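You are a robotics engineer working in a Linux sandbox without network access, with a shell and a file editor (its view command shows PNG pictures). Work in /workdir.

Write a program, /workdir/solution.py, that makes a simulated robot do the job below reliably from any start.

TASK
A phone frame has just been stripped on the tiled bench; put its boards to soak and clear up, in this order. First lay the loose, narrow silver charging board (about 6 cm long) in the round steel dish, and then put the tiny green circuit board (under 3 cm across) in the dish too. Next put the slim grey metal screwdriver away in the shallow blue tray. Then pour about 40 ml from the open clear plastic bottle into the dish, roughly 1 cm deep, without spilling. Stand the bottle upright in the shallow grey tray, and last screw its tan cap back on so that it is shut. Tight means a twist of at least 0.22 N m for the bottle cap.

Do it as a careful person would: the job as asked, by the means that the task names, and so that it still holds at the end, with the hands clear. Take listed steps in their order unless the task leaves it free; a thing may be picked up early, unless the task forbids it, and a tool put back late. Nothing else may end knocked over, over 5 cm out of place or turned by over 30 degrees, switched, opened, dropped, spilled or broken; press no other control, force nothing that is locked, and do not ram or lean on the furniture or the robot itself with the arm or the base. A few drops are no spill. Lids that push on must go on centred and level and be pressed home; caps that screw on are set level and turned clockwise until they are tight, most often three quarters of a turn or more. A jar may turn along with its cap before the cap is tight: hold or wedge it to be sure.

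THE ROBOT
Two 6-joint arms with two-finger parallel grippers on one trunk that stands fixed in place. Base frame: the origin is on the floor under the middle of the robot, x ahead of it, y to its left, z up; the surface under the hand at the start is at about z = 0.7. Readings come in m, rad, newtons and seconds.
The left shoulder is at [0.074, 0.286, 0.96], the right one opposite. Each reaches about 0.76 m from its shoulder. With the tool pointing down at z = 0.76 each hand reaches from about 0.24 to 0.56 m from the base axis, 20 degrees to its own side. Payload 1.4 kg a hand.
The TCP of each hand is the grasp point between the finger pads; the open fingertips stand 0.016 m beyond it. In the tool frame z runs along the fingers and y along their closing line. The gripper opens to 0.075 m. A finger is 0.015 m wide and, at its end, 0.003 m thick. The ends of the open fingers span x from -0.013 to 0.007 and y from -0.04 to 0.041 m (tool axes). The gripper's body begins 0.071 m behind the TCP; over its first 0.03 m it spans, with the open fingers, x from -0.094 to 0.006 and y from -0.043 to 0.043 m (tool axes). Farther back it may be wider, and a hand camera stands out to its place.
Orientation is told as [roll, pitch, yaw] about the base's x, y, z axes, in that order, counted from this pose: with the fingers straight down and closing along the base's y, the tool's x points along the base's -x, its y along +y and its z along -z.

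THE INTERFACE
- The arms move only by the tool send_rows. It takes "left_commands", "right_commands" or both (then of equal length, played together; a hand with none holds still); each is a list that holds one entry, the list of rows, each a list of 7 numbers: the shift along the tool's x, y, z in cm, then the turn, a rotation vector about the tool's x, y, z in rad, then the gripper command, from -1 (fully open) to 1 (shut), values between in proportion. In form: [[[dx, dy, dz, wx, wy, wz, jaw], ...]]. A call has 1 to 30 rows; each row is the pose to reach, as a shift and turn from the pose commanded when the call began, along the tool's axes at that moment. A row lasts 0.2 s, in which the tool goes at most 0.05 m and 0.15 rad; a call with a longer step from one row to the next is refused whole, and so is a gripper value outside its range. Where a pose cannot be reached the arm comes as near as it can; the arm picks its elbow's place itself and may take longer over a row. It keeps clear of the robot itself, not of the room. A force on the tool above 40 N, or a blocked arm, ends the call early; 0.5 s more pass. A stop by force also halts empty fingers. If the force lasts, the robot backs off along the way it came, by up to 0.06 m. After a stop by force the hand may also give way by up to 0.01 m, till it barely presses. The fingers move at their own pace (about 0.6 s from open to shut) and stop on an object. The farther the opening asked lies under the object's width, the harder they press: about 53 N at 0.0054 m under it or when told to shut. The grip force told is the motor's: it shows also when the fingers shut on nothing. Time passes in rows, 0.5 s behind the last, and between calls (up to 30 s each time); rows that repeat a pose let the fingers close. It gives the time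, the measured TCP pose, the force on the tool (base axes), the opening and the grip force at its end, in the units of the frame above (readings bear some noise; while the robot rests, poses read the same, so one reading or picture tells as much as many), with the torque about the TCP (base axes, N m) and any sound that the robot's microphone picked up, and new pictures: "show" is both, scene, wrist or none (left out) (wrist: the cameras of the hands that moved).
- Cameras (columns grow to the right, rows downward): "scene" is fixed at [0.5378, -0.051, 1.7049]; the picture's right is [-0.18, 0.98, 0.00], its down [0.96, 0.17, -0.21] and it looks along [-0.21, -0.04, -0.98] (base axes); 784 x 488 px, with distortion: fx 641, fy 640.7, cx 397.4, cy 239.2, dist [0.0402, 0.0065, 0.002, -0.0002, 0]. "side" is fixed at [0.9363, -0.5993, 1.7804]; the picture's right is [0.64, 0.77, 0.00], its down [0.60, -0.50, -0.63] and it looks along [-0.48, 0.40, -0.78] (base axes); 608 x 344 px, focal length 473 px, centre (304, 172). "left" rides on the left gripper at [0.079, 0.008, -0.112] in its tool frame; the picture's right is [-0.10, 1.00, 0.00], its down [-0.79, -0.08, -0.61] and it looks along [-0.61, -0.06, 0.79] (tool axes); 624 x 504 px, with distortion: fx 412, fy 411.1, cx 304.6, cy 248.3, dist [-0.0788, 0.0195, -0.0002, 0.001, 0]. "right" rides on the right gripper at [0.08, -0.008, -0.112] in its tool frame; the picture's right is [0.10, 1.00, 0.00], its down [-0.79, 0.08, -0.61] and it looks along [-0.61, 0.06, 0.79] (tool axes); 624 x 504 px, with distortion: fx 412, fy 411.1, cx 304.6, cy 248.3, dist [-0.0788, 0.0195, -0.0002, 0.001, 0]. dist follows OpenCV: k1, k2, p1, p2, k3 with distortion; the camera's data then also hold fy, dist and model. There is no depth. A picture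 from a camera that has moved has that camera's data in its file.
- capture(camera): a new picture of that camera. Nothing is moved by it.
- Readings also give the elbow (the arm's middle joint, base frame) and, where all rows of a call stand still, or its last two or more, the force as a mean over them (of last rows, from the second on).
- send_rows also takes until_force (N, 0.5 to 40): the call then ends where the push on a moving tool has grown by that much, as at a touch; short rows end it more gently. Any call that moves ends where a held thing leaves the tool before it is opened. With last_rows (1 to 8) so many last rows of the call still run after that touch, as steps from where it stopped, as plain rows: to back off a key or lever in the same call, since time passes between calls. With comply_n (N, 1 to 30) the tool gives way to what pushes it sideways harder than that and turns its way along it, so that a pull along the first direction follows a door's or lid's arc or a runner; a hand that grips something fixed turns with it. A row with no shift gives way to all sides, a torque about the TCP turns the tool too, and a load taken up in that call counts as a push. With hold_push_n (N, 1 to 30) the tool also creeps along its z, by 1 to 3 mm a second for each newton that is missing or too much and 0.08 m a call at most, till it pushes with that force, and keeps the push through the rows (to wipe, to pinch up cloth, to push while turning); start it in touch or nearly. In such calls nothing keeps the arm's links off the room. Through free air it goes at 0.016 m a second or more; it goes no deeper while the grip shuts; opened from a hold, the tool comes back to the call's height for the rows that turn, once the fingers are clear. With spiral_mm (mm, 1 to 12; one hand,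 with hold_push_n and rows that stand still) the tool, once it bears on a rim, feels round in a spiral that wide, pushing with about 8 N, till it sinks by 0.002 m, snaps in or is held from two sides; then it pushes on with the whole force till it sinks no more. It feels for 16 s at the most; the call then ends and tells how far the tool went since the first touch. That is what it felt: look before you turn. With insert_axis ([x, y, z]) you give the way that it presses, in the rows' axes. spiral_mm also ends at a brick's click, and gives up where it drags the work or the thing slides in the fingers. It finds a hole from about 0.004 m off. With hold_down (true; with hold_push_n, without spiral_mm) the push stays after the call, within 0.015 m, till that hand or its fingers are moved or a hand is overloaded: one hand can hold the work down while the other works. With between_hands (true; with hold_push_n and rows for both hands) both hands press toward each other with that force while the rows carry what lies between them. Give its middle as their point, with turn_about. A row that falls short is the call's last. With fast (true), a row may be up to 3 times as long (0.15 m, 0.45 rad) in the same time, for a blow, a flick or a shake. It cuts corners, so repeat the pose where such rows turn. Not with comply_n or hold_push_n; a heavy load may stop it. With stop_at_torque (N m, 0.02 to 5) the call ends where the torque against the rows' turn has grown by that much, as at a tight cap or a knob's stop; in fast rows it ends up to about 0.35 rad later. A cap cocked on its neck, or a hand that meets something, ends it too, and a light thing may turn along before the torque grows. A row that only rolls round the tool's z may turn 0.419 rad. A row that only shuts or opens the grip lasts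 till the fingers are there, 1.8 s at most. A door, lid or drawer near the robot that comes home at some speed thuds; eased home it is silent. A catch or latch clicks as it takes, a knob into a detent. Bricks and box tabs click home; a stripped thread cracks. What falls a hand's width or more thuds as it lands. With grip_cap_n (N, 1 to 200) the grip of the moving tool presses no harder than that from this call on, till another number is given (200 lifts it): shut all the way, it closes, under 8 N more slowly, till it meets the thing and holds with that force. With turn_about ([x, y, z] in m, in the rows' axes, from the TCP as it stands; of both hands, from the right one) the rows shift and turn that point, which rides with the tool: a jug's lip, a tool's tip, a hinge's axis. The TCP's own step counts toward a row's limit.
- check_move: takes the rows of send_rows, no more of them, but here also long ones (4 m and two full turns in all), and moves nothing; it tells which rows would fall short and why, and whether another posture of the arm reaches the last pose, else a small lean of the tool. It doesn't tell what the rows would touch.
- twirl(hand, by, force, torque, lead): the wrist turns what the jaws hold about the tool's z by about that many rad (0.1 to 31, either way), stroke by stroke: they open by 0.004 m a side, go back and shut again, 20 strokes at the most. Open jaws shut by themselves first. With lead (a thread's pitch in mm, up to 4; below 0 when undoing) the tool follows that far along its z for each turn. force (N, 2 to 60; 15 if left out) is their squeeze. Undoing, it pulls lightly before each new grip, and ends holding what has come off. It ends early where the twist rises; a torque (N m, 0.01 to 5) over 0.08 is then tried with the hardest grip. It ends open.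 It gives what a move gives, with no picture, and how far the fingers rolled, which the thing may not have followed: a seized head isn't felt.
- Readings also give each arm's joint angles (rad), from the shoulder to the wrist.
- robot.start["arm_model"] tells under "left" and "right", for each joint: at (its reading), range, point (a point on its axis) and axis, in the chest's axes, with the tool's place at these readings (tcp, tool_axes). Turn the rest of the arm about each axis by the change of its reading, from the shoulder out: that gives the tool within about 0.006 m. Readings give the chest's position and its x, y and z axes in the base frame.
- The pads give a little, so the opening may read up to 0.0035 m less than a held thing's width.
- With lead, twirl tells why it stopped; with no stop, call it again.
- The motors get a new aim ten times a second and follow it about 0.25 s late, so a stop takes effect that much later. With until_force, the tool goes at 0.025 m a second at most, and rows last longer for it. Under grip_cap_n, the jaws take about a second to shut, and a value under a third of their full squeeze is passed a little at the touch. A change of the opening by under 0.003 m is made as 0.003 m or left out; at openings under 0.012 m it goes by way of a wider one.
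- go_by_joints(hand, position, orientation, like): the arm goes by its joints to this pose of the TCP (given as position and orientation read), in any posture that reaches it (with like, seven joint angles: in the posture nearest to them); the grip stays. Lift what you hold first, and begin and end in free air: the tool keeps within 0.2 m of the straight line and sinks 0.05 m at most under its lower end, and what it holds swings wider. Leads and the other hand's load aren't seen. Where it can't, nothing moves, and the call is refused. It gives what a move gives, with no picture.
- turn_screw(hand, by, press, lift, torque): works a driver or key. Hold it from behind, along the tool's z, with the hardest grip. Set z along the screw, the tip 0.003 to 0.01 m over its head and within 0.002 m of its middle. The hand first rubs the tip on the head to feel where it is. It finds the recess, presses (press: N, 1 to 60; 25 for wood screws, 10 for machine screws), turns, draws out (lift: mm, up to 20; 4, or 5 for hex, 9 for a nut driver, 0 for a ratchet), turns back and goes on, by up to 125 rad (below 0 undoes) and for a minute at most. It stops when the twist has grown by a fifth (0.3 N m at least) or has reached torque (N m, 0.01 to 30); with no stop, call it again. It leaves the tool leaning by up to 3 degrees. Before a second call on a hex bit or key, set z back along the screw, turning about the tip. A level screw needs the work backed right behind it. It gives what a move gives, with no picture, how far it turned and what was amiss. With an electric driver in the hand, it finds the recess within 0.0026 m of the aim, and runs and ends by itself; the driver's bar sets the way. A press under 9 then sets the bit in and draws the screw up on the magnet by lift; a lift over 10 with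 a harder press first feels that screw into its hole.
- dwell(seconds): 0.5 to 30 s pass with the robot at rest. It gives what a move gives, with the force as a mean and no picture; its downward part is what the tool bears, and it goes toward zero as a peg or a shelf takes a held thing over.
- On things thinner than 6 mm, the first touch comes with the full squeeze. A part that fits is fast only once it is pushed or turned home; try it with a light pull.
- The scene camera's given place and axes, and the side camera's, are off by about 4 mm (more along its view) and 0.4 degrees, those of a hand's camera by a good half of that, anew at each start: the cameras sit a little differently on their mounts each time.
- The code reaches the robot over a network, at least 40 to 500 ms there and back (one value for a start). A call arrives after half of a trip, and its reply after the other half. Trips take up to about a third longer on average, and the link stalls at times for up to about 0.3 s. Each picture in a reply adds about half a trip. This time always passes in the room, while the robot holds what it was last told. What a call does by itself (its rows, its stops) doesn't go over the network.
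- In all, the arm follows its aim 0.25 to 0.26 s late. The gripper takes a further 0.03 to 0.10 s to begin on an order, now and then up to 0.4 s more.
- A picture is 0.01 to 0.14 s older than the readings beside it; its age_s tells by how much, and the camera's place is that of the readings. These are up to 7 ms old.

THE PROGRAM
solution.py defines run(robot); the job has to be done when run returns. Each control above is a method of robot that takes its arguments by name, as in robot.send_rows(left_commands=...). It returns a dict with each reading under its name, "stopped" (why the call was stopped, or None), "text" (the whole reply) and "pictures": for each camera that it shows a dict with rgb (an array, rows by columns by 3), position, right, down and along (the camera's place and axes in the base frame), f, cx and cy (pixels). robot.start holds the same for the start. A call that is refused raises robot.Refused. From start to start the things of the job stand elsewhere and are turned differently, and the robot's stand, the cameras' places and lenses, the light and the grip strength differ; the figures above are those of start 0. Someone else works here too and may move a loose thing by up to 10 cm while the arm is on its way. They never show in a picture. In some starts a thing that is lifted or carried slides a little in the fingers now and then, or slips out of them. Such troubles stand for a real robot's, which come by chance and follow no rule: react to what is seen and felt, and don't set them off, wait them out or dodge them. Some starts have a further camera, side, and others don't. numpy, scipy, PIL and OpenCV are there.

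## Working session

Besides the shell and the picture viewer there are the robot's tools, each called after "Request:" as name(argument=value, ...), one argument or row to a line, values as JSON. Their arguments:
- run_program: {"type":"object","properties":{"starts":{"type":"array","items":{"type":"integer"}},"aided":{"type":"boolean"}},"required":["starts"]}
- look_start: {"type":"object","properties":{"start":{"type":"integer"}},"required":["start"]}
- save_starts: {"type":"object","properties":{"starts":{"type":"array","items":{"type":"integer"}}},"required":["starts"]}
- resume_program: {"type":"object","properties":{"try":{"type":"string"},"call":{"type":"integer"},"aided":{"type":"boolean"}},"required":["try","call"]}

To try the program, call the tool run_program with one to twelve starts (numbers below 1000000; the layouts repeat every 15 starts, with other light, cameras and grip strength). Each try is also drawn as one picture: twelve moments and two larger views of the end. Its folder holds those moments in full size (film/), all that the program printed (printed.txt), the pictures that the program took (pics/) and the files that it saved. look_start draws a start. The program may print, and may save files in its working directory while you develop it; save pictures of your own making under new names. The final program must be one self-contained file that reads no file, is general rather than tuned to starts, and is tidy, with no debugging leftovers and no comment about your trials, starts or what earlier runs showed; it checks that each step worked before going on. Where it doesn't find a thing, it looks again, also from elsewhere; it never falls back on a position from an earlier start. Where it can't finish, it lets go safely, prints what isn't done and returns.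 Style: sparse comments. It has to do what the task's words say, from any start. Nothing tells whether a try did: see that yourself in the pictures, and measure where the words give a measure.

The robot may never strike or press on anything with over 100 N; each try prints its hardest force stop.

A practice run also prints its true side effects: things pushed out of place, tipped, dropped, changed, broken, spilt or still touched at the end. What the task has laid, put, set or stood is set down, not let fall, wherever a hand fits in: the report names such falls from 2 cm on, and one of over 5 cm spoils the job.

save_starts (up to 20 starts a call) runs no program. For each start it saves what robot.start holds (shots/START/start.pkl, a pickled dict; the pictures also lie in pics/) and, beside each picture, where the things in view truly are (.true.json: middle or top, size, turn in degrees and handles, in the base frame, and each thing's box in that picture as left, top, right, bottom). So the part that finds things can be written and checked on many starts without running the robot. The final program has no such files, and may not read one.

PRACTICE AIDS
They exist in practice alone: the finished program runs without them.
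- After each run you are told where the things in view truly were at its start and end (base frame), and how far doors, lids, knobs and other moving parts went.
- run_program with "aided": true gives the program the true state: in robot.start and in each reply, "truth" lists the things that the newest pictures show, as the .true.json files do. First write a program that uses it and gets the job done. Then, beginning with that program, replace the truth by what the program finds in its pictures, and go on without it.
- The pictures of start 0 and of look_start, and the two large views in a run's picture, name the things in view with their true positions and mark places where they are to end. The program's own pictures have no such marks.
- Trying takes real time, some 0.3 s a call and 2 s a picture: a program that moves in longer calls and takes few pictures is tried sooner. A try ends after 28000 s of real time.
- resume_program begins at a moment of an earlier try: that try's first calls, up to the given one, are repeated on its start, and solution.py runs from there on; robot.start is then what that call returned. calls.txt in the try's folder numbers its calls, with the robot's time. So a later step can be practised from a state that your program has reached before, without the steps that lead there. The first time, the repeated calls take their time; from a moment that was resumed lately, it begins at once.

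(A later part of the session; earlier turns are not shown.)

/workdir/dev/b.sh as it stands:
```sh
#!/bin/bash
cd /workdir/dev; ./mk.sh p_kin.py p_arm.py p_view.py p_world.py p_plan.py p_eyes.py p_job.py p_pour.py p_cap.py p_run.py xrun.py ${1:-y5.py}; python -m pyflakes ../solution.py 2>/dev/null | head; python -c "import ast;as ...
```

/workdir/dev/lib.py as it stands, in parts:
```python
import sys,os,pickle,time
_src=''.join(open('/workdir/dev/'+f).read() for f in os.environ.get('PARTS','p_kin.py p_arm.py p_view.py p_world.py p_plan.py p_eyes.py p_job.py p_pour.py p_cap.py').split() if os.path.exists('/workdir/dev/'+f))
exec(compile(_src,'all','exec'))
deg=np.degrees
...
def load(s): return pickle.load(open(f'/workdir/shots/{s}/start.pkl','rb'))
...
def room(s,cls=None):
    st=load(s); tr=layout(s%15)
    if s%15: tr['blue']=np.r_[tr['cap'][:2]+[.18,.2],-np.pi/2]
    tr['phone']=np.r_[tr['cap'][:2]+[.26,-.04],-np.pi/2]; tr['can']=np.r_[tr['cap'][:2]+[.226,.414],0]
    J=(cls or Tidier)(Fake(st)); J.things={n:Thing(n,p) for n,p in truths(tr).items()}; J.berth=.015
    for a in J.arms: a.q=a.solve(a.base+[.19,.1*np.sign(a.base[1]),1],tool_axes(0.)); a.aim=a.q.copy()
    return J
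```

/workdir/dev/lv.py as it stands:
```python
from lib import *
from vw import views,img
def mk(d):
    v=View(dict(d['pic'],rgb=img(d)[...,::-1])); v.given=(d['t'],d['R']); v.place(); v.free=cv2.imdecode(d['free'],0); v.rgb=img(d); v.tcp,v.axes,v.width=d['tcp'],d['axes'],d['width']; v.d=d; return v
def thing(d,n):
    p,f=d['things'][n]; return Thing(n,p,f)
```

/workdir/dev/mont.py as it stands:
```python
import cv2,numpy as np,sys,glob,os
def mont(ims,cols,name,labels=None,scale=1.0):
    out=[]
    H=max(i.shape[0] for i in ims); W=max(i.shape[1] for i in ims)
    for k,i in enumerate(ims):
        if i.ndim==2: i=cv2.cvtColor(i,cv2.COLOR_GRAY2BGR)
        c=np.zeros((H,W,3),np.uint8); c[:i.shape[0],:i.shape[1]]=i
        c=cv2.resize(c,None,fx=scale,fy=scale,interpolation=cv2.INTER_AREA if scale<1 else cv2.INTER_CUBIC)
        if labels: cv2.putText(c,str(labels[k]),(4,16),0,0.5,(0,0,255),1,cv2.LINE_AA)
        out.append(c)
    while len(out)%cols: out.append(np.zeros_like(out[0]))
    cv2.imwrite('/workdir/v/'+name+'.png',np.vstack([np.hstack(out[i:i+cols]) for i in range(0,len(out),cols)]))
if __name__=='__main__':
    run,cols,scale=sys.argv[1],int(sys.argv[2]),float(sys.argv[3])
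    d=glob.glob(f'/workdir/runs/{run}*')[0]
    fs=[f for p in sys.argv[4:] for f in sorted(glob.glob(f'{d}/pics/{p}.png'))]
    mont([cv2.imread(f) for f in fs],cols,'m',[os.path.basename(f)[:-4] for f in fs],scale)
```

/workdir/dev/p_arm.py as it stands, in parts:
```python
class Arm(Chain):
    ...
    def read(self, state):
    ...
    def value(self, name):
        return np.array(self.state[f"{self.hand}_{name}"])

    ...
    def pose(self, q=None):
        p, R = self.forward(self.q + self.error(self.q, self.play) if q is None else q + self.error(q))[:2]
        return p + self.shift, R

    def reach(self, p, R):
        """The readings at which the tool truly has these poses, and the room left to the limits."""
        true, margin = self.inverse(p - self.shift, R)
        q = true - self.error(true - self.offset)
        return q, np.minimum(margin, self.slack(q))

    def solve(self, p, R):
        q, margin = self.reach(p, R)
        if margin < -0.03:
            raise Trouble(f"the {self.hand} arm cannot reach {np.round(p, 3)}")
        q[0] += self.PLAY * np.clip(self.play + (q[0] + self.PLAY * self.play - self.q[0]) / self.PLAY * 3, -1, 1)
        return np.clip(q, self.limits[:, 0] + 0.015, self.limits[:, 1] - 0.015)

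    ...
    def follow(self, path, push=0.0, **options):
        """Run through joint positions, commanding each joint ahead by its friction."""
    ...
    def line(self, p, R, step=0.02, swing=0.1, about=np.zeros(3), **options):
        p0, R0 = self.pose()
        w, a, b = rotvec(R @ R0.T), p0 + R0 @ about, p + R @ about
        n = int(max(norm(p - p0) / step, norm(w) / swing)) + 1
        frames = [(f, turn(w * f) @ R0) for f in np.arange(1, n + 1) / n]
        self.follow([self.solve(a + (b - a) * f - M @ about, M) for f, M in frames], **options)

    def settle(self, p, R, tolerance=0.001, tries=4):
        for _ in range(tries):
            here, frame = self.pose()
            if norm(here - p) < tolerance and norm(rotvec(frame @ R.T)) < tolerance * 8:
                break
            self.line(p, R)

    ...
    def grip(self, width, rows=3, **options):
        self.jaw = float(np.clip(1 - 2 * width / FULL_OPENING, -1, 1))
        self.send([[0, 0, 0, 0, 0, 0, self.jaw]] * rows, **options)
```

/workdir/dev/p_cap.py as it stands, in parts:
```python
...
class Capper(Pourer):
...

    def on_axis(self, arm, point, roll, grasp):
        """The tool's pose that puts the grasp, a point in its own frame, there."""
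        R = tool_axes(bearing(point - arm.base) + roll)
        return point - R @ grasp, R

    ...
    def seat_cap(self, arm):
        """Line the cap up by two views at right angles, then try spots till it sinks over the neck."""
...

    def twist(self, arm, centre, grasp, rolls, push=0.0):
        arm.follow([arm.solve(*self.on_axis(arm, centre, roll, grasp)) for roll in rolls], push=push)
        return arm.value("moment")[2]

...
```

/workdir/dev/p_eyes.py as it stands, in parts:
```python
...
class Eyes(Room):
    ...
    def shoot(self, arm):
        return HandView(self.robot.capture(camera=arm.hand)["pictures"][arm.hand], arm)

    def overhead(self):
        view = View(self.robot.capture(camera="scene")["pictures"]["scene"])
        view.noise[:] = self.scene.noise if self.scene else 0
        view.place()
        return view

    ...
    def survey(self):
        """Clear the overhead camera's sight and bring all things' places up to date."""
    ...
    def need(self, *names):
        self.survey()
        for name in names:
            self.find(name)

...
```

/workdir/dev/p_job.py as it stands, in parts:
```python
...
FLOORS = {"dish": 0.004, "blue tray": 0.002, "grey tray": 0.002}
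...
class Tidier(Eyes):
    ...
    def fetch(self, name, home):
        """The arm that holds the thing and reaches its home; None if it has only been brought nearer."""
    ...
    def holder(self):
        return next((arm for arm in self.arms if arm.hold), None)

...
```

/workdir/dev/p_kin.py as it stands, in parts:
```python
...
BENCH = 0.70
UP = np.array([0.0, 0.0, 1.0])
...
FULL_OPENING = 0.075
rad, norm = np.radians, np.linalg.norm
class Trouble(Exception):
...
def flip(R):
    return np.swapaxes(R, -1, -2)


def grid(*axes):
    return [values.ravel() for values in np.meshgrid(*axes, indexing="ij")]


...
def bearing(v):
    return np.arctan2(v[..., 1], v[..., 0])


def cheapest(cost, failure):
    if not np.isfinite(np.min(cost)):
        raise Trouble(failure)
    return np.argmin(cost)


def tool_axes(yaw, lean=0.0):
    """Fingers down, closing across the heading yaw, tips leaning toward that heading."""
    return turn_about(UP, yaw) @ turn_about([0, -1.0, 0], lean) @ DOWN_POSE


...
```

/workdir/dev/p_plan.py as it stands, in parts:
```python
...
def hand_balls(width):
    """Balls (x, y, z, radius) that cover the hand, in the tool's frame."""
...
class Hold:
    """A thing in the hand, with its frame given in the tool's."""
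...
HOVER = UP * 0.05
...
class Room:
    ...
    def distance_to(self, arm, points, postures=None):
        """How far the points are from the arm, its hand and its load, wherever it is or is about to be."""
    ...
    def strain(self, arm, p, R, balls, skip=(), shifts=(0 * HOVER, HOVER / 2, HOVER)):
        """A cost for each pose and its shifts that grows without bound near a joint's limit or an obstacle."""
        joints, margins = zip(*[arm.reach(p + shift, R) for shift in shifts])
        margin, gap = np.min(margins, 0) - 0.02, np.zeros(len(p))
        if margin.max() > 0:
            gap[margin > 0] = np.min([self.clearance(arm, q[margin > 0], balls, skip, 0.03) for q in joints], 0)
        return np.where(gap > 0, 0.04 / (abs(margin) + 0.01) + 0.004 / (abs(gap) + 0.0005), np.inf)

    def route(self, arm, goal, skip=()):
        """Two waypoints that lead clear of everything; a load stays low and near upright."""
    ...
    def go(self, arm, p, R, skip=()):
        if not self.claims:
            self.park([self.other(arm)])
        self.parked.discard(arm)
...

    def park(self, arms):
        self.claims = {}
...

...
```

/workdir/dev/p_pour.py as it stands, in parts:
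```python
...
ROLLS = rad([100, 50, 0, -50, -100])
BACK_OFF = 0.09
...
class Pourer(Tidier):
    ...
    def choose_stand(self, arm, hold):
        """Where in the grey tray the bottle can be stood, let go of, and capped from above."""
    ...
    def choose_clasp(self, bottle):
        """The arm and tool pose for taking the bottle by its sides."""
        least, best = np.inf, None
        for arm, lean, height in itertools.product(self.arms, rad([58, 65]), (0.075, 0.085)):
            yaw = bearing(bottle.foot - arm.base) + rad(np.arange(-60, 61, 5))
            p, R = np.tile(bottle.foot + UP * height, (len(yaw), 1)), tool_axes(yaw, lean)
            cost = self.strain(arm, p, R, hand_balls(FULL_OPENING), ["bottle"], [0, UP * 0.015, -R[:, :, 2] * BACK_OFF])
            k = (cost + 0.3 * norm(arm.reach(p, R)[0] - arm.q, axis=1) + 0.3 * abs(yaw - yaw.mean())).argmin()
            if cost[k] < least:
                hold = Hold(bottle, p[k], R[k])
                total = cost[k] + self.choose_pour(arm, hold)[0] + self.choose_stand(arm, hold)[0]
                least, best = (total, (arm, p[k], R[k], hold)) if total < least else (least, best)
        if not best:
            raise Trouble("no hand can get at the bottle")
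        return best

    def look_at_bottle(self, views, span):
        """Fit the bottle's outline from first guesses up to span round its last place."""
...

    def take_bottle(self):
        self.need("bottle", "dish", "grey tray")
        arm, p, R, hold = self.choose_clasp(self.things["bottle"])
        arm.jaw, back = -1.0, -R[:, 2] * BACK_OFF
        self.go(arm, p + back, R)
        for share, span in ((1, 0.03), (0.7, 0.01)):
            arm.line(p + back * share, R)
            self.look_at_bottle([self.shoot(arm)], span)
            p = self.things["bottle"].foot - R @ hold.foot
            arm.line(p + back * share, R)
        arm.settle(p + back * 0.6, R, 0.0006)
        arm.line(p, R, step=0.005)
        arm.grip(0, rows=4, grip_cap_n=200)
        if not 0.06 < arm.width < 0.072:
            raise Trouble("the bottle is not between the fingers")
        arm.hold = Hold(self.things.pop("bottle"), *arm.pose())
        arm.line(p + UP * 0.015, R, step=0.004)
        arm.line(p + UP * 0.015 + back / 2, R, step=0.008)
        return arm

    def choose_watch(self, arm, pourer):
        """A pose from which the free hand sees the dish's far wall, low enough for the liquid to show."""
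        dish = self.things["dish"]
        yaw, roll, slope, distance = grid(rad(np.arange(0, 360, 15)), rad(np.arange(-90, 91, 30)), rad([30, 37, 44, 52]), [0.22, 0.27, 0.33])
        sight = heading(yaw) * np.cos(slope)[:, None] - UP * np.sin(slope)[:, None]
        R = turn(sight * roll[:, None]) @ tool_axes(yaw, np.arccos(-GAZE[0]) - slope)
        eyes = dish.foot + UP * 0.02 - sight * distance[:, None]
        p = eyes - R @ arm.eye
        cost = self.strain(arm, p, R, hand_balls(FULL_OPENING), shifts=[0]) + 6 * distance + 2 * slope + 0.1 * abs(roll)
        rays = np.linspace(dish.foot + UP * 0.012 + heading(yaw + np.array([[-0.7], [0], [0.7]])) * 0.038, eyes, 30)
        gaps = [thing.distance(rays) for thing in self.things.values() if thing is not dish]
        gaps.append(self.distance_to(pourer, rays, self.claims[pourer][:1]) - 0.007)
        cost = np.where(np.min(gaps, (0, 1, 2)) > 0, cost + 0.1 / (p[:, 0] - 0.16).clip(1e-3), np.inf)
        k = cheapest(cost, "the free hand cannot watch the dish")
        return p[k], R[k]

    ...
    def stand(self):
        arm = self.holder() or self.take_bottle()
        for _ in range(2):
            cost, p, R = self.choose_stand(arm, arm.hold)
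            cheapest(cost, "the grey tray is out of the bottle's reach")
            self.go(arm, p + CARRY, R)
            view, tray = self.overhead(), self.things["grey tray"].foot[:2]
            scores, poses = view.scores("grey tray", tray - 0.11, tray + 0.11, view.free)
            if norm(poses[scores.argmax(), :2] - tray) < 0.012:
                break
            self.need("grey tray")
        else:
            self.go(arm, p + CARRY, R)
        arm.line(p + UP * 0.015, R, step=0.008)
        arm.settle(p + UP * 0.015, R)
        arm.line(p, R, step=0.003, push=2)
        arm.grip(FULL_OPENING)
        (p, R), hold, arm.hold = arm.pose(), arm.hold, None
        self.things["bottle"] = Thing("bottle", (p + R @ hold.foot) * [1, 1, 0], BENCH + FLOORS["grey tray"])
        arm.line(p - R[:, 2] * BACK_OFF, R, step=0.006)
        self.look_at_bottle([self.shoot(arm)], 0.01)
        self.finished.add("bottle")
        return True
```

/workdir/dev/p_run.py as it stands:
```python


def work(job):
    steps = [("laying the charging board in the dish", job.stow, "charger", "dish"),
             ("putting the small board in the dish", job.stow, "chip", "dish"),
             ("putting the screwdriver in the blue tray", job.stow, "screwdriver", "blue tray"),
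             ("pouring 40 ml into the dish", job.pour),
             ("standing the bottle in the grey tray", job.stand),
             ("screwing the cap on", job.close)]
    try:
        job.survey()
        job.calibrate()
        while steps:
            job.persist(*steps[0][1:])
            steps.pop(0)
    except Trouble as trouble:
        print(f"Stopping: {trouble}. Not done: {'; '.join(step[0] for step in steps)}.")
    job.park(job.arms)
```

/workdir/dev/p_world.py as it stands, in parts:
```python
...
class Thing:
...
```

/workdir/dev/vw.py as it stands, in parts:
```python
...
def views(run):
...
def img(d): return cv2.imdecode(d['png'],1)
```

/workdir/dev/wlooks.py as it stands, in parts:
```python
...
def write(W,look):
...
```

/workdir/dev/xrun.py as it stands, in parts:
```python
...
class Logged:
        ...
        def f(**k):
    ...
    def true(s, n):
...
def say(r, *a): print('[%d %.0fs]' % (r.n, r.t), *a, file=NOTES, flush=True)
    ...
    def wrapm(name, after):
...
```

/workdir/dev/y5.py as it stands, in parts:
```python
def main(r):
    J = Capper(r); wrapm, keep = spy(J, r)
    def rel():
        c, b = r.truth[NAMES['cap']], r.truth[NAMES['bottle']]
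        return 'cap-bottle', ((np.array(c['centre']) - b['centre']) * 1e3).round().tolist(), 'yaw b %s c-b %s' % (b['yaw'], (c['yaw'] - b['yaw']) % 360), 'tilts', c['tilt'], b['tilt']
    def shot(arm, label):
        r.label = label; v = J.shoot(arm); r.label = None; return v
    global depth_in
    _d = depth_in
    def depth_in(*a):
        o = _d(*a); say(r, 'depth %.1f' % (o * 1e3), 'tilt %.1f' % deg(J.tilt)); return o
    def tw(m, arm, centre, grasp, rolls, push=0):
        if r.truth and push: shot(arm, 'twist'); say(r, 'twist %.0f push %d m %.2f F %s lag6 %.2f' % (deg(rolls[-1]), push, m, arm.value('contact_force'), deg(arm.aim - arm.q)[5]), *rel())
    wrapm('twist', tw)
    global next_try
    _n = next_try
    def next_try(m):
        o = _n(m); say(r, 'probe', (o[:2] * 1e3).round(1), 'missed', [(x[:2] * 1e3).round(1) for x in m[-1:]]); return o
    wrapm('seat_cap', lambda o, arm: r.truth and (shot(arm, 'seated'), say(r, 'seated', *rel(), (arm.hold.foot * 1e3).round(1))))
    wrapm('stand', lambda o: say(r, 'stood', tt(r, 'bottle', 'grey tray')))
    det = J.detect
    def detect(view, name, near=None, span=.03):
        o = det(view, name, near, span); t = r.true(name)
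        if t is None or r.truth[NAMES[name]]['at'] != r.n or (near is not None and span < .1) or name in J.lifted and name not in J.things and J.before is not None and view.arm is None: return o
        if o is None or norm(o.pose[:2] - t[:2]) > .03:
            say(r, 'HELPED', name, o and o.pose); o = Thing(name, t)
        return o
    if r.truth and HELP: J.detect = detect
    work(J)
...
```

```bash
cd /workdir/dev; grep -h -i "torque\|twist" ../runs/*/printed.txt ../runs/*/notes.txt | cut -c1-230 | grep -i "stop" | head -5
python - <<'E'
s=open('p_pour.py').read()
old=s[s.index("    def take_bottle(self):"):s.index("    def choose_watch")]
new='''    def clasp(self, arm, p, R):
        """Close in on the bottle by sight, since it only just fits between the fingers."""
        arm.jaw, back, grasp = -1.0, -R[:, 2] * BACK_OFF, p - self.things["bottle"].foot
        self.go(arm, p + back, R)
        for share, span in ((1, 0.03), (0.7, 0.01)):
            arm.line(p + back * share, R)
            self.look_at_bottle([self.shoot(arm)], span)
            p = self.things["bottle"].foot + grasp
            arm.line(p + back * share, R)
        arm.settle(p + back * 0.6, R, 0.0006)
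        arm.line(p, R, step=0.005)
        arm.grip(0, rows=4, grip_cap_n=200)
        if not 0.06 < arm.width < 0.072:
            raise Trouble("the bottle is not between the fingers")

    def unclasp(self, arm):
        arm.grip(FULL_OPENING)
        p, R = arm.pose()
        arm.line(p - R[:, 2] * BACK_OFF, R, step=0.006)

    def take_bottle(self):
        self.need("bottle", "dish", "grey tray")
        arm, p, R = self.choose_clasp(self.things["bottle"])
        self.clasp(arm, p, R)
        p, R = arm.pose()
        arm.hold = Hold(self.things.pop("bottle"), p, R)
        arm.line(p + UP * 0.015, R, step=0.004)
        arm.line(p + UP * 0.015 - R[:, 2] * BACK_OFF / 2, R, step=0.008)
        return arm

'''
s=s.replace(old,new).replace("(total, (arm, p[k], R[k], hold))","(total, (arm, p[k], R[k]))")
old=s[s.index("        arm.grip(FULL_OPENING)\n        (p, R), hold"):s.index("        self.look_at_bottle([self.shoot(arm)], 0.01)\n        self.finished")]
new='''        (p, R), hold, arm.hold = arm.pose(), arm.hold, None
        self.things["bottle"] = Thing("bottle", (p + R @ hold.foot) * [1, 1, 0], BENCH + FLOORS["grey tray"])
        self.unclasp(arm)
'''
s=s.replace(old,new)
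open('p_pour.py','w').write(s)

s=open('p_cap.py').read()
old=s[s.index("    def twist(self"):]
new='''    def twist(self, arm, centre, rolls, grasp=np.zeros(3), **options):
        arm.follow([arm.solve(*self.on_axis(arm, centre, roll, grasp)) for roll in rolls], **options)

    def leave_cap(self, arm):
        arm.follow([arm.q] * 4)
        arm.grip(0.05)
        p, R = arm.pose()
        arm.line(p + HOVER, R, step=0.008)

    def close(self):
        """Put the cap on and run it down its thread."""
        if not self.holder():
            self.survey()
        if arm := self.fetch("cap", "bottle"):
            self.seat_cap(arm)
            grasp, arm.hold = arm.hold.foot, None
            self.finished.add("cap")
            arm.follow([arm.q] * 4, push=8)
            p, R = arm.pose()
            self.twist(arm, p + R @ grasp, np.linspace(ROLLS[0], ROLLS[-1], 40), grasp, push=8)
            self.leave_cap(arm)
            return True

    def choose_hands(self, foot):
        """The arm that turns the cap with its range of roll, and the pose in which the other one holds the bottle."""
        best, rolls = (np.inf,), rad(np.arange(105, -106, -7.5))
        for arm in self.arms:
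            other, top = self.other(arm), foot + UP * CAP_GRASP
            p, R = np.tile(top, (len(rolls), 1)), tool_axes(bearing(top - arm.base) + rolls)
            free = np.isfinite(self.strain(arm, p, R, hand_balls(0.05), ["bottle"]))
            hands = top + hand_balls(0.05)[:, :3] @ flip(R)
            yaw, lean, height = grid(bearing(foot - other.base) + rad(np.arange(-60, 61, 10)), rad([65, 70, 75]), [0.075, 0.085, 0.095])
            R = tool_axes(yaw, lean)
            p = foot + UP * height[:, None] - R[:, :, 2] * 0.004
            cost = self.strain(other, p, R, hand_balls(FULL_OPENING), ["bottle"], [0, -R[:, :, 2] * BACK_OFF])
            for k in np.flatnonzero(cost < np.inf):
                gaps = (self.distance_to(other, hands, [other.solve(p[k], R[k])]) - hand_balls(0.05)[:, 3]).min(1)
                clear = np.flatnonzero(free & (gaps > 0.008))
                stroke = max(np.split(clear, np.flatnonzero(np.diff(clear) > 1) + 1), key=len)
                if len(stroke) > 3 and (total := cost[k] + 8 / len(stroke)) < best[0]:
                    best = total, arm, rolls[stroke[[0, -1]]], p[k], R[k]
        return best

    def tighten(self):
        """One hand holds the bottle while the other turns the cap till it resists."""
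        self.park(self.arms)
        cost, *plan = self.choose_hands(self.things["bottle"].foot)
        cheapest(cost, "the hands cannot get at bottle and cap together")
        arm, (first, last), p, R = plan
        other, grasp, arm.jaw = self.other(arm), p - self.things["bottle"].foot, -0.5
        self.go(arm, *self.on_axis(arm, self.things["bottle"].foot + UP * CAP_GRASP + HOVER, first))
        top = self.look_at_bottle([self.shoot(arm)], 0.03) + UP * CAP_GRASP
        arm.line(*self.on_axis(arm, top, first), step=0.008)
        self.claims = {arm: []}
        self.clasp(other, self.things["bottle"].foot + grasp, R)
        tight = False
        for _ in range(int(rad(500) / (first - last))):
            arm.settle(*self.on_axis(arm, top, first))
            arm.grip(0, rows=4, grip_cap_n=200)
            if not 0.027 < arm.width < 0.035:
                break
            with contextlib.suppress(Stopped):
                self.twist(arm, top, np.linspace(first, last, 28), stop_at_torque=TORQUE)
            tight = "torque" in str(arm.state["stopped"])
            if tight:
                break
            arm.grip(0.05)
            self.twist(arm, top, np.linspace(last, first, 14))
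        arm.grip(0.05)
        self.unclasp(other)
        self.leave_cap(arm)
        self.claims = {}
        return tight
'''
s=s.replace(old,new).replace("def on_axis(self, arm, point, roll, grasp):","def on_axis(self, arm, point, roll, grasp=np.zeros(3)):")
s="\n\nCAP_GRASP, TORQUE = 0.152, 0.3"+s
open('p_cap.py','w').write(s)
s=open('p_run.py').read()
s=s.replace('''("screwing the cap on", job.close)]''','''("screwing the cap on", job.close),
             ("tightening the cap", job.tighten)]''')
open('p_run.py','w').write(s)
E
cat > t33.py <<'E'
from lib import *
for s in (map(int,sys.argv[1:]) if sys.argv[1:] else range(15)):
    J=room(s,Capper); t0=time.time(); J.parked=set(J.arms); o=''
    for n in ('charger','chip','screwdriver'): J.things.pop(n)
    try:
        a,p,R=J.choose_clasp(J.things['bottle']); h=Hold(J.things.pop('bottle'),p,R)
        c,p,R=J.choose_stand(a,h); f=p+R@h.foot; o+=' stand %s c %.2f at %s off %s'%(a.hand[0],c,f[:2].round(2),(f-J.things['grey tray'].foot)[:2].round(2))
        J.things['bottle']=Thing('bottle',f*[1,1,0],.702); J.things.pop('cap'); t0=time.time()
        b=J.choose_hands(J.things['bottle'].foot)
        if len(b)>1:
            c,a,r,p,R=b; w=J.other(a); o+=' | c %.2f %s rolls %s lean %.0f h %.3f dyaw %.0f m %.2f'%(c,a.hand[0],deg(r).round(),deg(np.arccos(-R[2,2])),p[2],deg(bearing(R[:,2])-bearing(p-w.base)),w.reach(p,R)[1])
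            a.q=a.solve(*J.on_axis(a,f+UP*CAP_GRASP,r[0])); J.parked.discard(a); J.claims={a:[]}; J.route(w,w.solve(p-R[:,2]*.09,R))
        else: o+=' NONE'
    except Trouble as e: o+=' '+str(e)
    print(s,o,'t %.1f'%(time.time()-t0),flush=True)
E
OMP_NUM_THREADS=1 timeout 550 python t33.py
```

```text
  [call 25 send_rows] stopped in row 3 (right hand): the torque grew by the amount asked; the commanded pose is now the measured one ['stopped in row 3 (right hand): the torque grew by the amount asked; the commanded pose is now t
     lag [0. 0. 0. 0. 0. 0.] stopped in row 3 (right hand): the torque grew by the amount asked; the commande None
0  stand r c 0.44 at [ 0.36 -0.3 ] off [0. 0.] | c 0.77 r rolls [   0. -105.] lean 75 h 0.798 dyaw 10 m 0.82 t 0.1
1  stand r c 0.41 at [ 0.37 -0.21] off [0. 0.] | c 0.89 r rolls [  -7. -105.] lean 75 h 0.798 dyaw 10 m 0.58 t 0.1
2  stand r c 0.44 at [ 0.41 -0.23] off [0. 0.] | c 0.78 r rolls [ 22. -98.] lean 75 h 0.798 dyaw 30 m 0.85 t 0.3
3  stand r c 0.46 at [ 0.34 -0.18] off [0. 0.] | c 1.13 r rolls [ -30. -105.] lean 75 h 0.798 dyaw -0 m 0.42 t 0.1
4  stand r c 0.43 at [ 0.38 -0.13] off [0. 0.] | c 1.01 r rolls [ -15. -105.] lean 75 h 0.798 dyaw 10 m 0.37 t 0.2
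5  stand r c 0.44 at [ 0.36 -0.26] off [0. 0.] | c 0.79 r rolls [   0. -105.] lean 75 h 0.798 dyaw 10 m 0.70 t 0.1
6  stand r c 0.54 at [ 0.43 -0.21] off [0. 0.] | c 0.85 r rolls [   0. -105.] lean 75 h 0.798 dyaw 10 m 0.68 t 0.2
7  stand l c 0.44 at [ 0.26 -0.16] off [0. 0.] | c 1.78 r rolls [ -68. -105.] lean 75 h 0.798 dyaw -20 m 0.32 t 0.1
8  stand r c 0.41 at [ 0.35 -0.11] off [0. 0.] | c 1.37 r rolls [ -53. -105.] lean 75 h 0.798 dyaw -20 m 0.33 t 0.1
9  stand r c 0.45 at [ 0.38 -0.23] off [0. 0.] | c 0.83 r rolls [   7. -105.] lean 75 h 0.798 dyaw 20 m 0.70 t 0.2
10  stand r c 0.55 at [ 0.38 -0.05] off [0. 0.] | c 1.42 r rolls [ -60. -105.] lean 75 h 0.798 dyaw -30 m 0.36 t 0.1
11  stand r c 0.46 at [ 0.44 -0.3 ] off [0. 0.] | c 0.88 r rolls [ 30. -82.] lean 75 h 0.798 dyaw 30 m 0.20 t 0.3
12  stand r c 0.44 at [ 0.3  -0.16] off [0. 0.] | c 1.32 r rolls [ -45. -105.] lean 75 h 0.798 dyaw -10 m 0.33 t 0.1
13  stand r c 0.43 at [ 0.43 -0.29] off [0. 0.] | c 0.77 r rolls [ 30. -90.] lean 75 h 0.798 dyaw 30 m 0.41 t 0.3
14  stand r c 0.51 at [ 0.33 -0.25] off [0. 0.] | c 1.05 r rolls [ -30. -105.] lean 75 h 0.798 dyaw -10 m 0.62 t 0.1
```

```bash
cd /workdir/dev; python - <<'E'
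s=open('y5.py').read()
old=s[s.index("    def tw("):s.index("    wrapm('twist', tw)")]
new='''    _t = J.twist
    def twist(arm, centre, rolls, *a, **k):
        try: _t(arm, centre, rolls, *a, **k)
        finally:
            if k:
                txt = 'twist %.0f..%.0f m %.2f F %s z %.4f' % (deg(rolls[0]), deg(rolls[-1]), arm.value('moment')[2], arm.value('contact_force'), arm.pose()[0][2] - centre[2])
                if r.truth: shot(arm, 'twist'); J.overhead()
                say(r, txt, *(rel() if r.truth else ()))
    J.twist = twist
    wrapm('tighten', lambda o: r.truth and (J.overhead(), say(r, 'tight', o, *rel())))
'''
s=s.replace(old,new).replace("    wrapm('twist', tw)\n","")
open('y5.py','w').write(s)
E
./b.sh
```

```text
(no output)
```

Request:
run_program(
  starts=[212,217],
  aided=true,
)

```text
start 212: the program ran to its end; ended at 359 s after 163 calls; force stops 0; side effects: alcohol bottle tipped; alcohol bottle is still touched; picture: runs/037_start212/film.png
truly, at the start (base frame, m): charging board middle [0.277, 0.058, 0.702], turned -78.0 degrees; dish top [0.441, -0.006, 0.704], turned 129.0 degrees; small circuit board middle [0.31, 0.193, 0.701], turned 140.0 degrees; steel alcohol dish middle [0.441, -0.006, 0.716], turned 129.0 degrees; grey precision screwdriver middle [0.35, 0.237, 0.704], turned -20.0 degrees; board tray top [0.52, 0.19, 0.702], turned -90.0 degrees; alcohol bottle middle [0.586, -0.181, 0.778], turned 163.0 degrees; scrap tray top [0.407, -0.229, 0.702], turned -73.0 degrees; bottle cap middle [0.34, -0.01, 0.711], turned -90.0 degrees; blue board tray middle [0.52, 0.19, 0.712], turned -90.0 degrees; grey scrap tray middle [0.407, -0.229, 0.712], turned -73.0 degrees; foil tape strip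 middle [0.584, -0.012, 0.702], turned -90.0 degrees; empty red can middle [0.566, 0.404, 0.768], turned -132.0 degrees; foil tape tail middle [0.604, -0.012, 0.702], turned to -0.2 degrees (shut 0.0, open 100.0); foil tape tail middle [0.62, -0.012, 0.702], turned to 0.2 degrees (shut 0.0, open 100.0); stripped phone frame middle [0.6, -0.05, 0.703], turned -90.0 degrees
truly, at the end (base frame, m): charging board middle [0.441, -0.002, 0.706], turned -140.0 degrees; dish top [0.441, -0.006, 0.704], turned 129.0 degrees; small circuit board middle [0.44, 0.006, 0.708], turned 82.0 degrees; steel alcohol dish middle [0.441, -0.006, 0.716], turned 129.0 degrees; grey precision screwdriver middle [0.519, 0.188, 0.706], turned -69.0 degrees; board tray top [0.52, 0.19, 0.702], turned -90.0 degrees; alcohol bottle middle [0.24, -0.396, 0.995], turned 154.0 degrees; scrap tray top [0.407, -0.229, 0.702], turned -73.0 degrees; grey scrap tray middle [0.407, -0.229, 0.712], turned -73.0 degrees; empty red can middle [0.566, 0.404, 0.768], turned -132.0 degrees
truly, parts that move: foil tape tail turns from 0 (shut) to 100 (open) degrees: -0.2 at the start, -0.2 to -0.2 on the way, -0.2 at the end; foil tape tail turns from 0 (shut) to 100 (open) degrees: 0.2 at the start, 0.2 to 0.2 on the way, 0.2 at the end; near board catch slides from 0 (shut) to 1 (open) mm: -0 at the start, -0 to -0 on the way, -0 at the end; far board catch slides from 0 (shut) to 1 (open) mm: -0 at the start, -0 to -0 on the way, -0 at the end; foil tape tail turns from 0 (shut) to 100 (open) degrees: -0.2 at the start, -0.2 to -0.2 on the way, -0.2 at the end
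Trying again: the right arm was stopped: stopped in row 5 (right hand): the held thing left the tool; the commanded pose is now the measured one.
Trying again: the right arm was stopped: out of reach.
Trying again: the left arm was stopped: out of reach.
Trying again: the right arm was stopped: out of reach.
Trying again: the left arm was stopped: out of reach.
Trying again: the left arm was stopped: out of reach.
Trying again: the left arm was stopped: out of reach.
Trying again: the left arm was stopped: out of reach.
Trying again: the left arm was stopped: out of reach.
Trying again: the left arm was stopped: out of reach.
Trying again: the left arm was stopped: out of reach.
Stopping: it would not work after several tries. Not done: pouring 40 ml into the dish; standing the bottle in the grey tray; screwing the cap on; tightening the cap.

start 217: the program ran to its end; ended at 242 s after 91 calls; force stops 0; side effects: none; picture: runs/037_start217/film.png
truly, at the start (base frame, m): charging board middle [0.254, 0.147, 0.702], turned 23.0 degrees; dish top [0.436, -0.008, 0.704], turned 161.0 degrees; small circuit board middle [0.376, 0.206, 0.701], turned -143.0 degrees; steel alcohol dish middle [0.436, -0.008, 0.716], turned 161.0 degrees; grey precision screwdriver middle [0.227, 0.285, 0.704], turned -103.0 degrees; board tray top [0.47, 0.24, 0.702], turned -90.0 degrees; alcohol bottle middle [0.534, -0.159, 0.778], turned -119.0 degrees; scrap tray top [0.256, -0.158, 0.702], turned 76.0 degrees; grey scrap tray middle [0.256, -0.158, 0.712], turned 76.0 degrees; bottle cap middle [0.29, 0.04, 0.711], turned -90.0 degrees; blue board tray middle [0.47, 0.24, 0.712], turned -90.0 degrees; foil tape strip middle [0.534, 0.038, 0.702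], turned -90.0 degrees; stripped phone frame middle [0.55, 0.0, 0.703], turned -90.0 degrees; foil tape tail middle [0.554, 0.038, 0.702], turned to -0.2 degrees (shut 0.0, open 100.0); foil tape tail middle [0.57, 0.038, 0.702], turned to 0.2 degrees (shut 0.0, open 100.0); empty red can middle [0.516, 0.454, 0.768], turned -132.0 degrees
truly, at the end (base frame, m): charging board middle [0.435, -0.008, 0.706], turned -40.0 degrees; dish top [0.437, -0.009, 0.704], turned 161.0 degrees; small circuit board middle [0.328, 0.192, 0.701], turned -141.0 degrees; steel alcohol dish middle [0.437, -0.009, 0.716], turned 161.0 degrees; grey precision screwdriver middle [0.227, 0.285, 0.704], turned -103.0 degrees; board tray top [0.47, 0.24, 0.702], turned -90.0 degrees; alcohol bottle middle [0.534, -0.159, 0.778], turned -119.0 degrees; scrap tray top [0.256, -0.158, 0.702], turned 76.0 degrees; empty red can middle [0.516, 0.454, 0.768], turned -132.0 degrees; grey scrap tray middle [0.256, -0.158, 0.712], turned 76.0 degrees; blue board tray middle [0.47, 0.24, 0.712], turned -90.0 degrees; narrow charger lead tip middle [0.543, -0.443, 0.703], turned 179.0 degrees; sponge middle [0.38, -0.708, 0.716]; yellow power strip middle [0.554, -0.576, 0.726], turned -104.0 degrees
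truly, parts that move: foil tape tail turns from 0 (shut) to 100 (open) degrees: -0.2 at the start, -0.2 to -0.2 on the way, -0.2 at the end; foil tape tail turns from 0 (shut) to 100 (open) degrees: 0.2 at the start, 0.2 to 0.2 on the way, 0.2 at the end; curved tweezers arm turns from 0 (shut) to 4 (open) degrees: -0 at the start, -0 to -0 on the way, -0 at the end; near board catch slides from 0 (shut) to 1 (open) mm: -0 at the start, -0 to -0 on the way, -0 at the end; foil tape tail turns from 0 (shut) to 100 (open) degrees: -0.2 at the start, -0.2 to -0.2 on the way, -0.2 at the end; pliers handle turns from 0 (shut) to 38 (open) degrees: 0 at the start, 0 to 0 on the way, 0 at the end; far board catch slides from 0 (shut) to 1 (open) mm: -0 at the start, -0 to -0 on the way, -0 at the end
Trying again: the left arm was stopped: stopped in row 5 (left hand): the held thing left the tool; the commanded pose is now the measured one.
Trying again: the chip is not between the fingers.
Trying again: the chip is not between the fingers.
Stopping: the left arm was stopped: out of reach. Not done: putting the small board in the dish; putting the screwdriver in the blue tray; pouring 40 ml into the dish; standing the bottle in the grey tray; screwing the cap on; tightening the cap.
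```

```bash
cd /workdir/dev; for d in 037_start212 037_start217; do cut -c1-260 ../runs/$d/notes.txt | grep -v "MISSING'\]" | head -48; echo; done
```

```text
[3 6s] HELPED screwdriver [ 0.182  -0.1605  3.2579]
[40 111s] calib [-0.1 -0.1  0.   6.2  0.7 -0.5] [-0.5 -0.5 -0.1 -0.  -1.   3.1] eye [-0.6 -0.4  0.5] [-0.7  0.3  1.8] noise [ 0.9  1.3 10.9] 16 err [-2.2 -2.9] 
[44 123s] look right charger err [-1.5 -0.4] 0.0
[49 132s] send_rows stopped in row 5 (right hand): the held thing left the tool; the commanded pose is now the measured one ['stopped in row 5 (right hand): the held thing left the tool; the commanded pose is now the measured one']
   changed mm2 0
[55 148s] look right charger err [-1.4  0.6] -0.0
[62 160s] picked charger w 0.0151 lean -4.0
[64 164s] look right dish err [-3.  -2.2] 
   changed mm2 927
[75 185s] look left chip err [-4.4 -3.1] 1.0
[81 195s] picked chip w 0.0216 lean -0.0
[83 200s] look left dish err [-3.6 -2.6] 
   changed mm2 951
[93 221s] look left screwdriver err [-10.5   2.1] 175.0
[95 223s] look left screwdriver err [-7.7  0.1] 175.0
[101 235s] picked screwdriver w 0.007 lean -0.0
[103 239s] look left blue tray err [-3.  -1.8] -2.0
   changed mm2 1824
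[114 263s] bottle err [-3.7 -5.8]  dz -1.6
[117 266s] bottle err [-4.  -4.7]  dz -1.4
[128 285s] look left dish err [-4.2 -7.3] 
[136 309s] depth 0.0 tilt 90.0
[139 320s] send_rows None ['right hand out of reach, approached as far as the arm can: row 1 (row 1: the arm would meet the other arm; short by 0.011 m and 0.017 rad)']
[141 323s] send_rows None ['left hand out of reach, approached as far as the arm can: row 4 (row 4: the arm would meet the other arm; short by 0.004 m and 0.0 rad)']
[144 326s] look left dish err [-4.1 -8.5] 
[145 327s] send_rows None ['right hand out of reach, approached as far as the arm can: row 1 (row 1: the arm would meet the other arm; short by 0.009 m and 0.035 rad)']
[147 329s] send_rows None ['left hand out of reach, approached as far as the arm can: row 1 (row 1: the arm would meet the other arm; short by 0.014 m and 0.035 rad)']
[149 331s] send_rows None ['left hand out of reach, approached as far as the arm can: row 1 (row 1: the arm would meet the other arm; short by 0.007 m and 0.017 rad)']
[151 334s] send_rows None ['left hand out of reach, approached as far as the arm can: row 2 (row 2: the arm would meet the other arm; short by 0.011 m and 0.017 rad)']
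[153 336s] send_rows None ['left hand out of reach, approached as far as the arm can: row 2 (row 2: the arm would meet the other arm; short by 0.01 m and 0.017 rad)']
[155 339s] send_rows None ['left hand out of reach, approached as far as the arm can: row 1 (row 1: the arm would meet the other arm; short by 0.007 m and 0.017 rad)']
[157 341s] send_rows None ['left hand out of reach, approached as far as the arm can: row 1 (row 1: the arm would meet the other arm; short by 0.007 m and 0.017 rad)']
[159 343s] send_rows None ['left hand out of reach, approached as far as the arm can: row 1 (row 1: the arm would meet the other arm; short by 0.008 m and 0.017 rad)']

[3 6s] HELPED can None
[3 6s] HELPED screwdriver [0.191  0.0645 1.3963]
[39 113s] calib [ 0.5 -0.2 -0.  -0.6  1.9 -1.4] [ 0.4 -0.3 -0.7 -1.   1.1 -0.9] eye [0.1 1.  0.6] [ 0.7 -1.4 -1.4] noise [0.7 0.8 1.2] 16 err [-3.7  0.5] 
[41 117s] HELPED can None
[41 117s] HELPED screwdriver [0.188  0.072  1.3963]
[43 127s] look left charger err [-4.4 -0.6] -1.0
[48 137s] picked charger w 0.0151 lean -0.0
[49 140s] send_rows stopped in row 5 (left hand): the held thing left the tool; the commanded pose is now the measured one ['stopped in row 5 (left hand): the held thing left the tool; the commanded pose is now the measured one']
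[52 145s] HELPED can None
[52 145s] HELPED screwdriver [0.1865 0.0735 1.3963]
   changed mm2 0
[54 156s] look left charger err [-4.4  0.2] 0.0
[59 166s] picked charger w 0.0151 lean -0.0
[61 172s] look left dish err [-5.2 -0.5] 
[69 187s] HELPED can None
[69 187s] HELPED screwdriver [0.188  0.072  1.3963]
[69 187s] survey ['charger err [-206.5  291.5] 26.0']
   changed mm2 1185
[70 187s] HELPED can None
[72 199s] look left chip err [-4.6  1.6] 1.0
[80 214s] HELPED can None
[80 214s] HELPED screwdriver [0.188  0.0735 1.3963]
[82 225s] look left chip err [-4.2  0.2] 1.0
[89 236s] send_rows None ['heard: thud']
[90 238s] send_rows None ["left hand out of reach, approached as far as the arm can: row 1 (row 1: the arm can't take that pose from this posture; short by 0.0 m and 0.07 rad)"]
```

View /workdir/runs/037_start212/film.png

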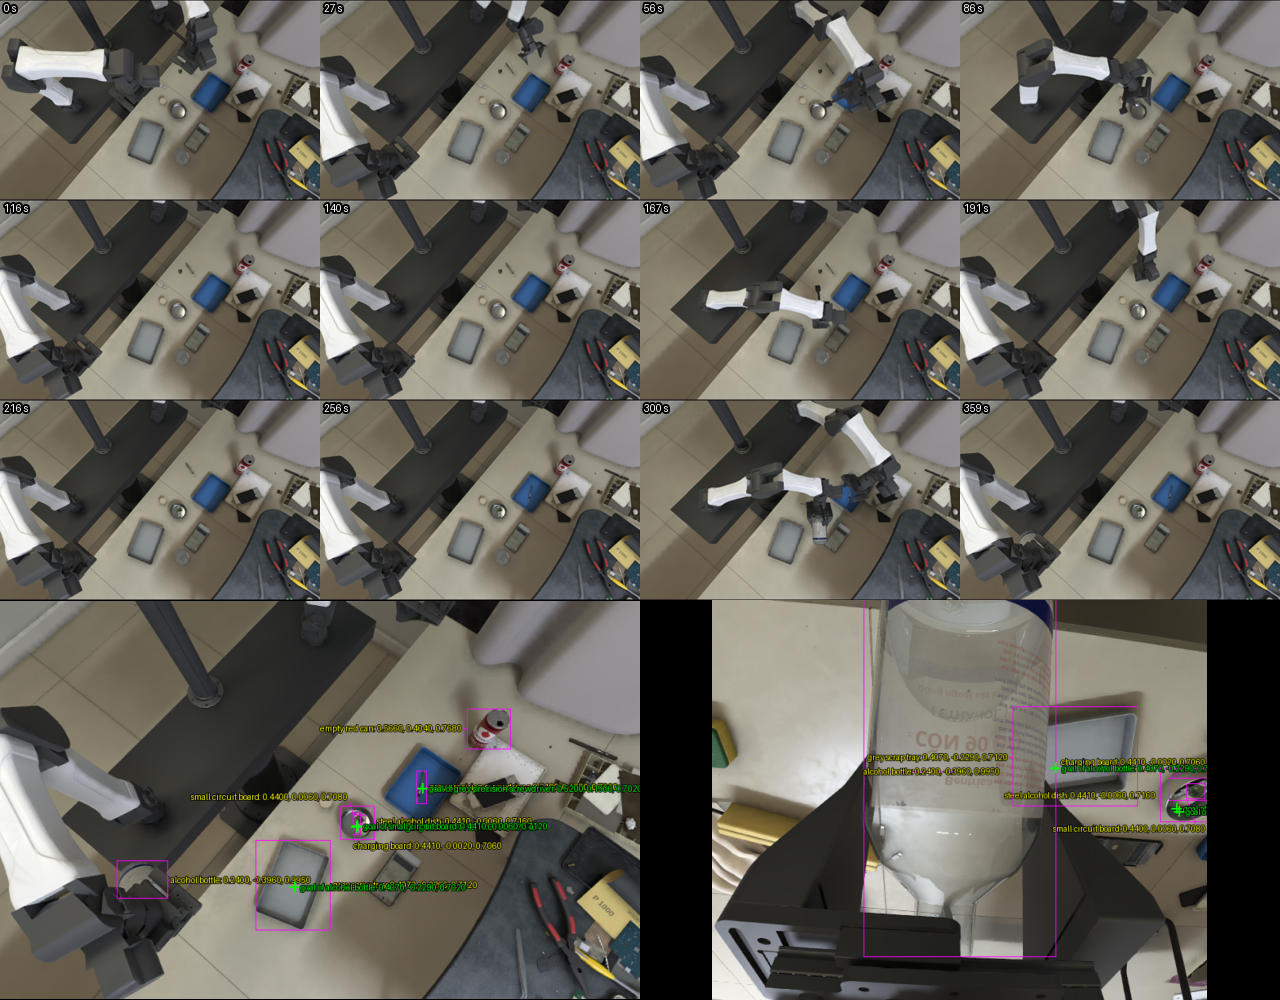

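```bash
cd /workdir/dev; cat > t32.py <<'E'
from lib import *
import glob
d=glob.glob('/workdir/runs/%s*'%sys.argv[1])[0]; C=pickle.load(open(d+'/calls.pkl','rb')); key=sys.argv[4] if sys.argv[4:] else 'bottle'
for i,(n,k,o) in list(enumerate(C,1))[int(sys.argv[2])-1:int(sys.argv[3])]:
    if n=='send_rows':
        h='left' if 'left_commands' in k else 'right'
        print(i,h[0],len(k[h+'_commands'][0]),o[h+'_position'],'yaw %.0f'%deg(o[h+'_orientation'][2]),'F',o[h+'_contact_force'],'M',o[h+'_moment'][2],'w',o[h+'_grip_width'],o[h+'_grasp_force'],np.round(o[h+'_joint angles'],2)[[0,1,3,4,5,6]] if os.environ.get('Q') else '',(o['stopped'] or '')[-90:-40])
    else: print(i,n,[(t['name'][-6:],t['centre'],t['yaw']) for t in o.get('truth',[]) if key in t['name']])
E
Q=1 python t32.py 037_start217 70 91 circuit; cat vw.py
```

```text
70 capture [(' board', [0.376, 0.206, 0.701], -143.0)]
71 l 14 [0.3634, 0.1966, 0.7677] yaw 30 F [-1.6, 0.5, 1.5] M -0.03 w 0.0428 0.1 [0.22 0.6  1.96 0.59 1.54 0.74] 
72 capture [(' board', [0.376, 0.206, 0.701], -143.0)]
73 l 5 [0.3669, 0.2004, 0.7248] yaw 38 F [0.1, 0.1, 1.2] M -0.01 w 0.0428 0.0 [0.2  0.71 2.   0.44 1.54 0.85] 
74 l 6 [0.3668, 0.1973, 0.7166] yaw 37 F [-1.5, 1.3, 2.8] M 0.02 w 0.0428 0.2 [0.2  0.74 1.99 0.42 1.54 0.85] 
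75 l 5 [0.3671, 0.1993, 0.7161] yaw 37 F [2.0, -0.6, 8.8] M 0.04 w 0.0428 0.1 [0.2  0.74 1.99 0.42 1.54 0.85] 
76 l 4 [0.367, 0.2013, 0.7158] yaw 37 F [-0.7, 0.5, 9.6] M 0.04 w 0.0 38.5 [0.2  0.74 1.99 0.42 1.54 0.84] 
77 l 3 [0.3652, 0.2039, 0.7158] yaw 37 F [0.3, 0.5, 9.8] M 0.02 w 0.0119 0.0 [0.19 0.74 1.99 0.43 1.55 0.84] 
78 l 6 [0.3639, 0.2021, 0.7553] yaw 37 F [0.9, 0.3, -2.0] M -0.03 w 0.0119 0.1 [0.2  0.62 1.98 0.55 1.55 0.84] 
79 l 14 [0.2534, 0.3956, 0.9973] yaw 2 F [1.6, -0.5, -1.1] M 0.05 w 0.0119 0.1 [-0.41 -0.05  1.8   1.4   1.54 -0.37] 
80 capture [(' board', [0.328, 0.191, 0.701], -147.0)]
81 l 14 [0.3174, 0.1828, 0.7673] yaw 30 F [-0.1, 0.1, 1.1] M -0.07 w 0.0428 0.0 [0.3  0.48 2.17 0.5  1.54 0.81] 
82 capture [(' board', [0.328, 0.191, 0.701], -147.0)]
83 l 5 [0.3166, 0.1834, 0.725] yaw 33 F [-1.4, -0.6, 2.9] M -0.09 w 0.0428 0.0 [0.29 0.62 2.19 0.35 1.54 0.87] 
84 l 2 [0.3165, 0.185, 0.7237] yaw 33 F [-1.5, -0.6, 2.4] M -0.04 w 0.0428 0.1 [0.28 0.62 2.19 0.35 1.54 0.87] 
85 l 2 [0.3188, 0.1818, 0.7234] yaw 33 F [1.6, -0.8, -1.5] M -0.04 w 0.0428 0.0 [0.29 0.62 2.19 0.33 1.54 0.87] 
86 l 2 [0.3155, 0.1822, 0.7243] yaw 32 F [-0.5, 0.3, -1.3] M -0.01 w 0.0428 0.0 [0.29 0.62 2.19 0.35 1.53 0.86] 
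87 l 6 [0.3175, 0.1817, 0.7166] yaw 33 F [-2.3, 3.1, 4.0] M -0.02 w 0.0428 0.0 [0.3  0.65 2.18 0.32 1.54 0.87] 
88 l 5 [0.318, 0.1839, 0.7161] yaw 33 F [1.9, -2.2, 9.7] M -0.01 w 0.0428 0.1 [0.28 0.65 2.18 0.32 1.54 0.86] 
89 l 4 [0.3178, 0.1838, 0.7262] yaw 33 F [-1.9, 0.9, 19.2] M 0.04 w 0.0047 49.7 [0.28 0.62 2.18 0.35 1.53 0.85] 
90 l 3 [0.325, 0.1777, 0.7354] yaw 33 F [0.5, 0.7, 0.6] M 0.0 w 0.0169 0.1 [0.28 0.6  2.17 0.37 1.5  0.86] 
91 l 15 [0.2398, 0.4077, 0.9662] yaw 2 F [0.1, 0.2, -2.4] M 0.07 w 0.0169 0.0 [-0.48 -0.08  1.95  1.28  1.54 -0.44] 
import pickle,glob,cv2,numpy as np,sys
from mont import mont
def views(run):
    V=pickle.load(open(glob.glob(f'/workdir/runs/{run}*')[0]+'/views.pkl','rb'))
    return V
def img(d): return cv2.imdecode(d['png'],1)
```

```bash
cd /workdir/dev; grep -h "picked chip\|chip is not" ../runs/*/notes.txt ../runs/*/printed.txt | cut -c1-100; python - <<'E'
import json
for t in json.load(open('/workdir/shots/7/pics/000_scene.true.json'))['things']:
    if 'circuit' in t['name'] or 'charging' in t['name']: print(t)
E
ls ../runs; cat > t34.py <<'E'
from lv import *
V={v['n']:v for v in views(sys.argv[1])}
ims=[]
for n in map(int,sys.argv[2:]):
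    im=img(V[n]); ims.append(im)
cv2.imwrite('/tmp/a.png',np.hstack([cv2.resize(i,(624,504)) for i in ims]))
E
python t34.py 037_start217 72 82
```

```text
[69 181s] picked chip w 0.022 lean -0.0
[150 297s] EXC 8 Trouble('the chip is not where it was seen')
[157 328s] EXC 4 Trouble('the chip is not where it was seen')
[67 177s] picked chip w 0.0217 lean 0.0
[66 179s] picked chip w 0.0216 lean -0.0
[63 178s] picked chip w 0.0214 lean -0.0
[70 161s] picked chip w 0.0215 lean 0.0
[81 195s] picked chip w 0.0216 lean -0.0
[68 170s] picked chip w 0.0219 lean 20.0
Trying again: the chip is not held squarely.
Trying again: the chip is not held squarely.
Trying again: the chip is not held squarely.
Trying again: the chip is not held squarely.
Trying again: the chip is not held squarely.
Trying again: the chip is not held squarely.
Trying again: the chip is not held squarely.
Trying again: the chip is not held squarely.
Trying again: the chip is not between the fingers.
Trying again: the chip is not between the fingers.
{'name': 'charging board', 'centre': [0.254, 0.147, 0.702], 'size': [0.016, 0.062, 0.004], 'yaw': 23.0, 'tilt': 0, 'foot_top_z': [0.7, 0.704]}
{'name': 'small circuit board', 'centre': [0.376, 0.206, 0.701], 'size': [0.028, 0.024, 0.001], 'yaw': -143.0, 'tilt': 0, 'foot_top_z': [0.7, 0.701], 'box': [453, 366, 467, 381]}
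002_start0
003_start0
004_start0
004_start1
005_start0
006_start0
007_start0
008_start0
009_start0
010_start0
011_start0
012_start0
013_start0
014_start16
014_start22
014_start26
015_start17
015_start23
015_start26
015_start27
015_start29
015_start35
015_start39
016_start17
017_start23
017_start26
017_start27
017_start29
017_start35
017_start39
018_start0
019_start0
020_start2
021_start2
022_start2
023_start2
024_start1
025_start2
026_start2
027_start2
028_start2
029_start2
030_start2
031_start2
032_start1
033_start1
036_start211
037_start212
037_start217
```

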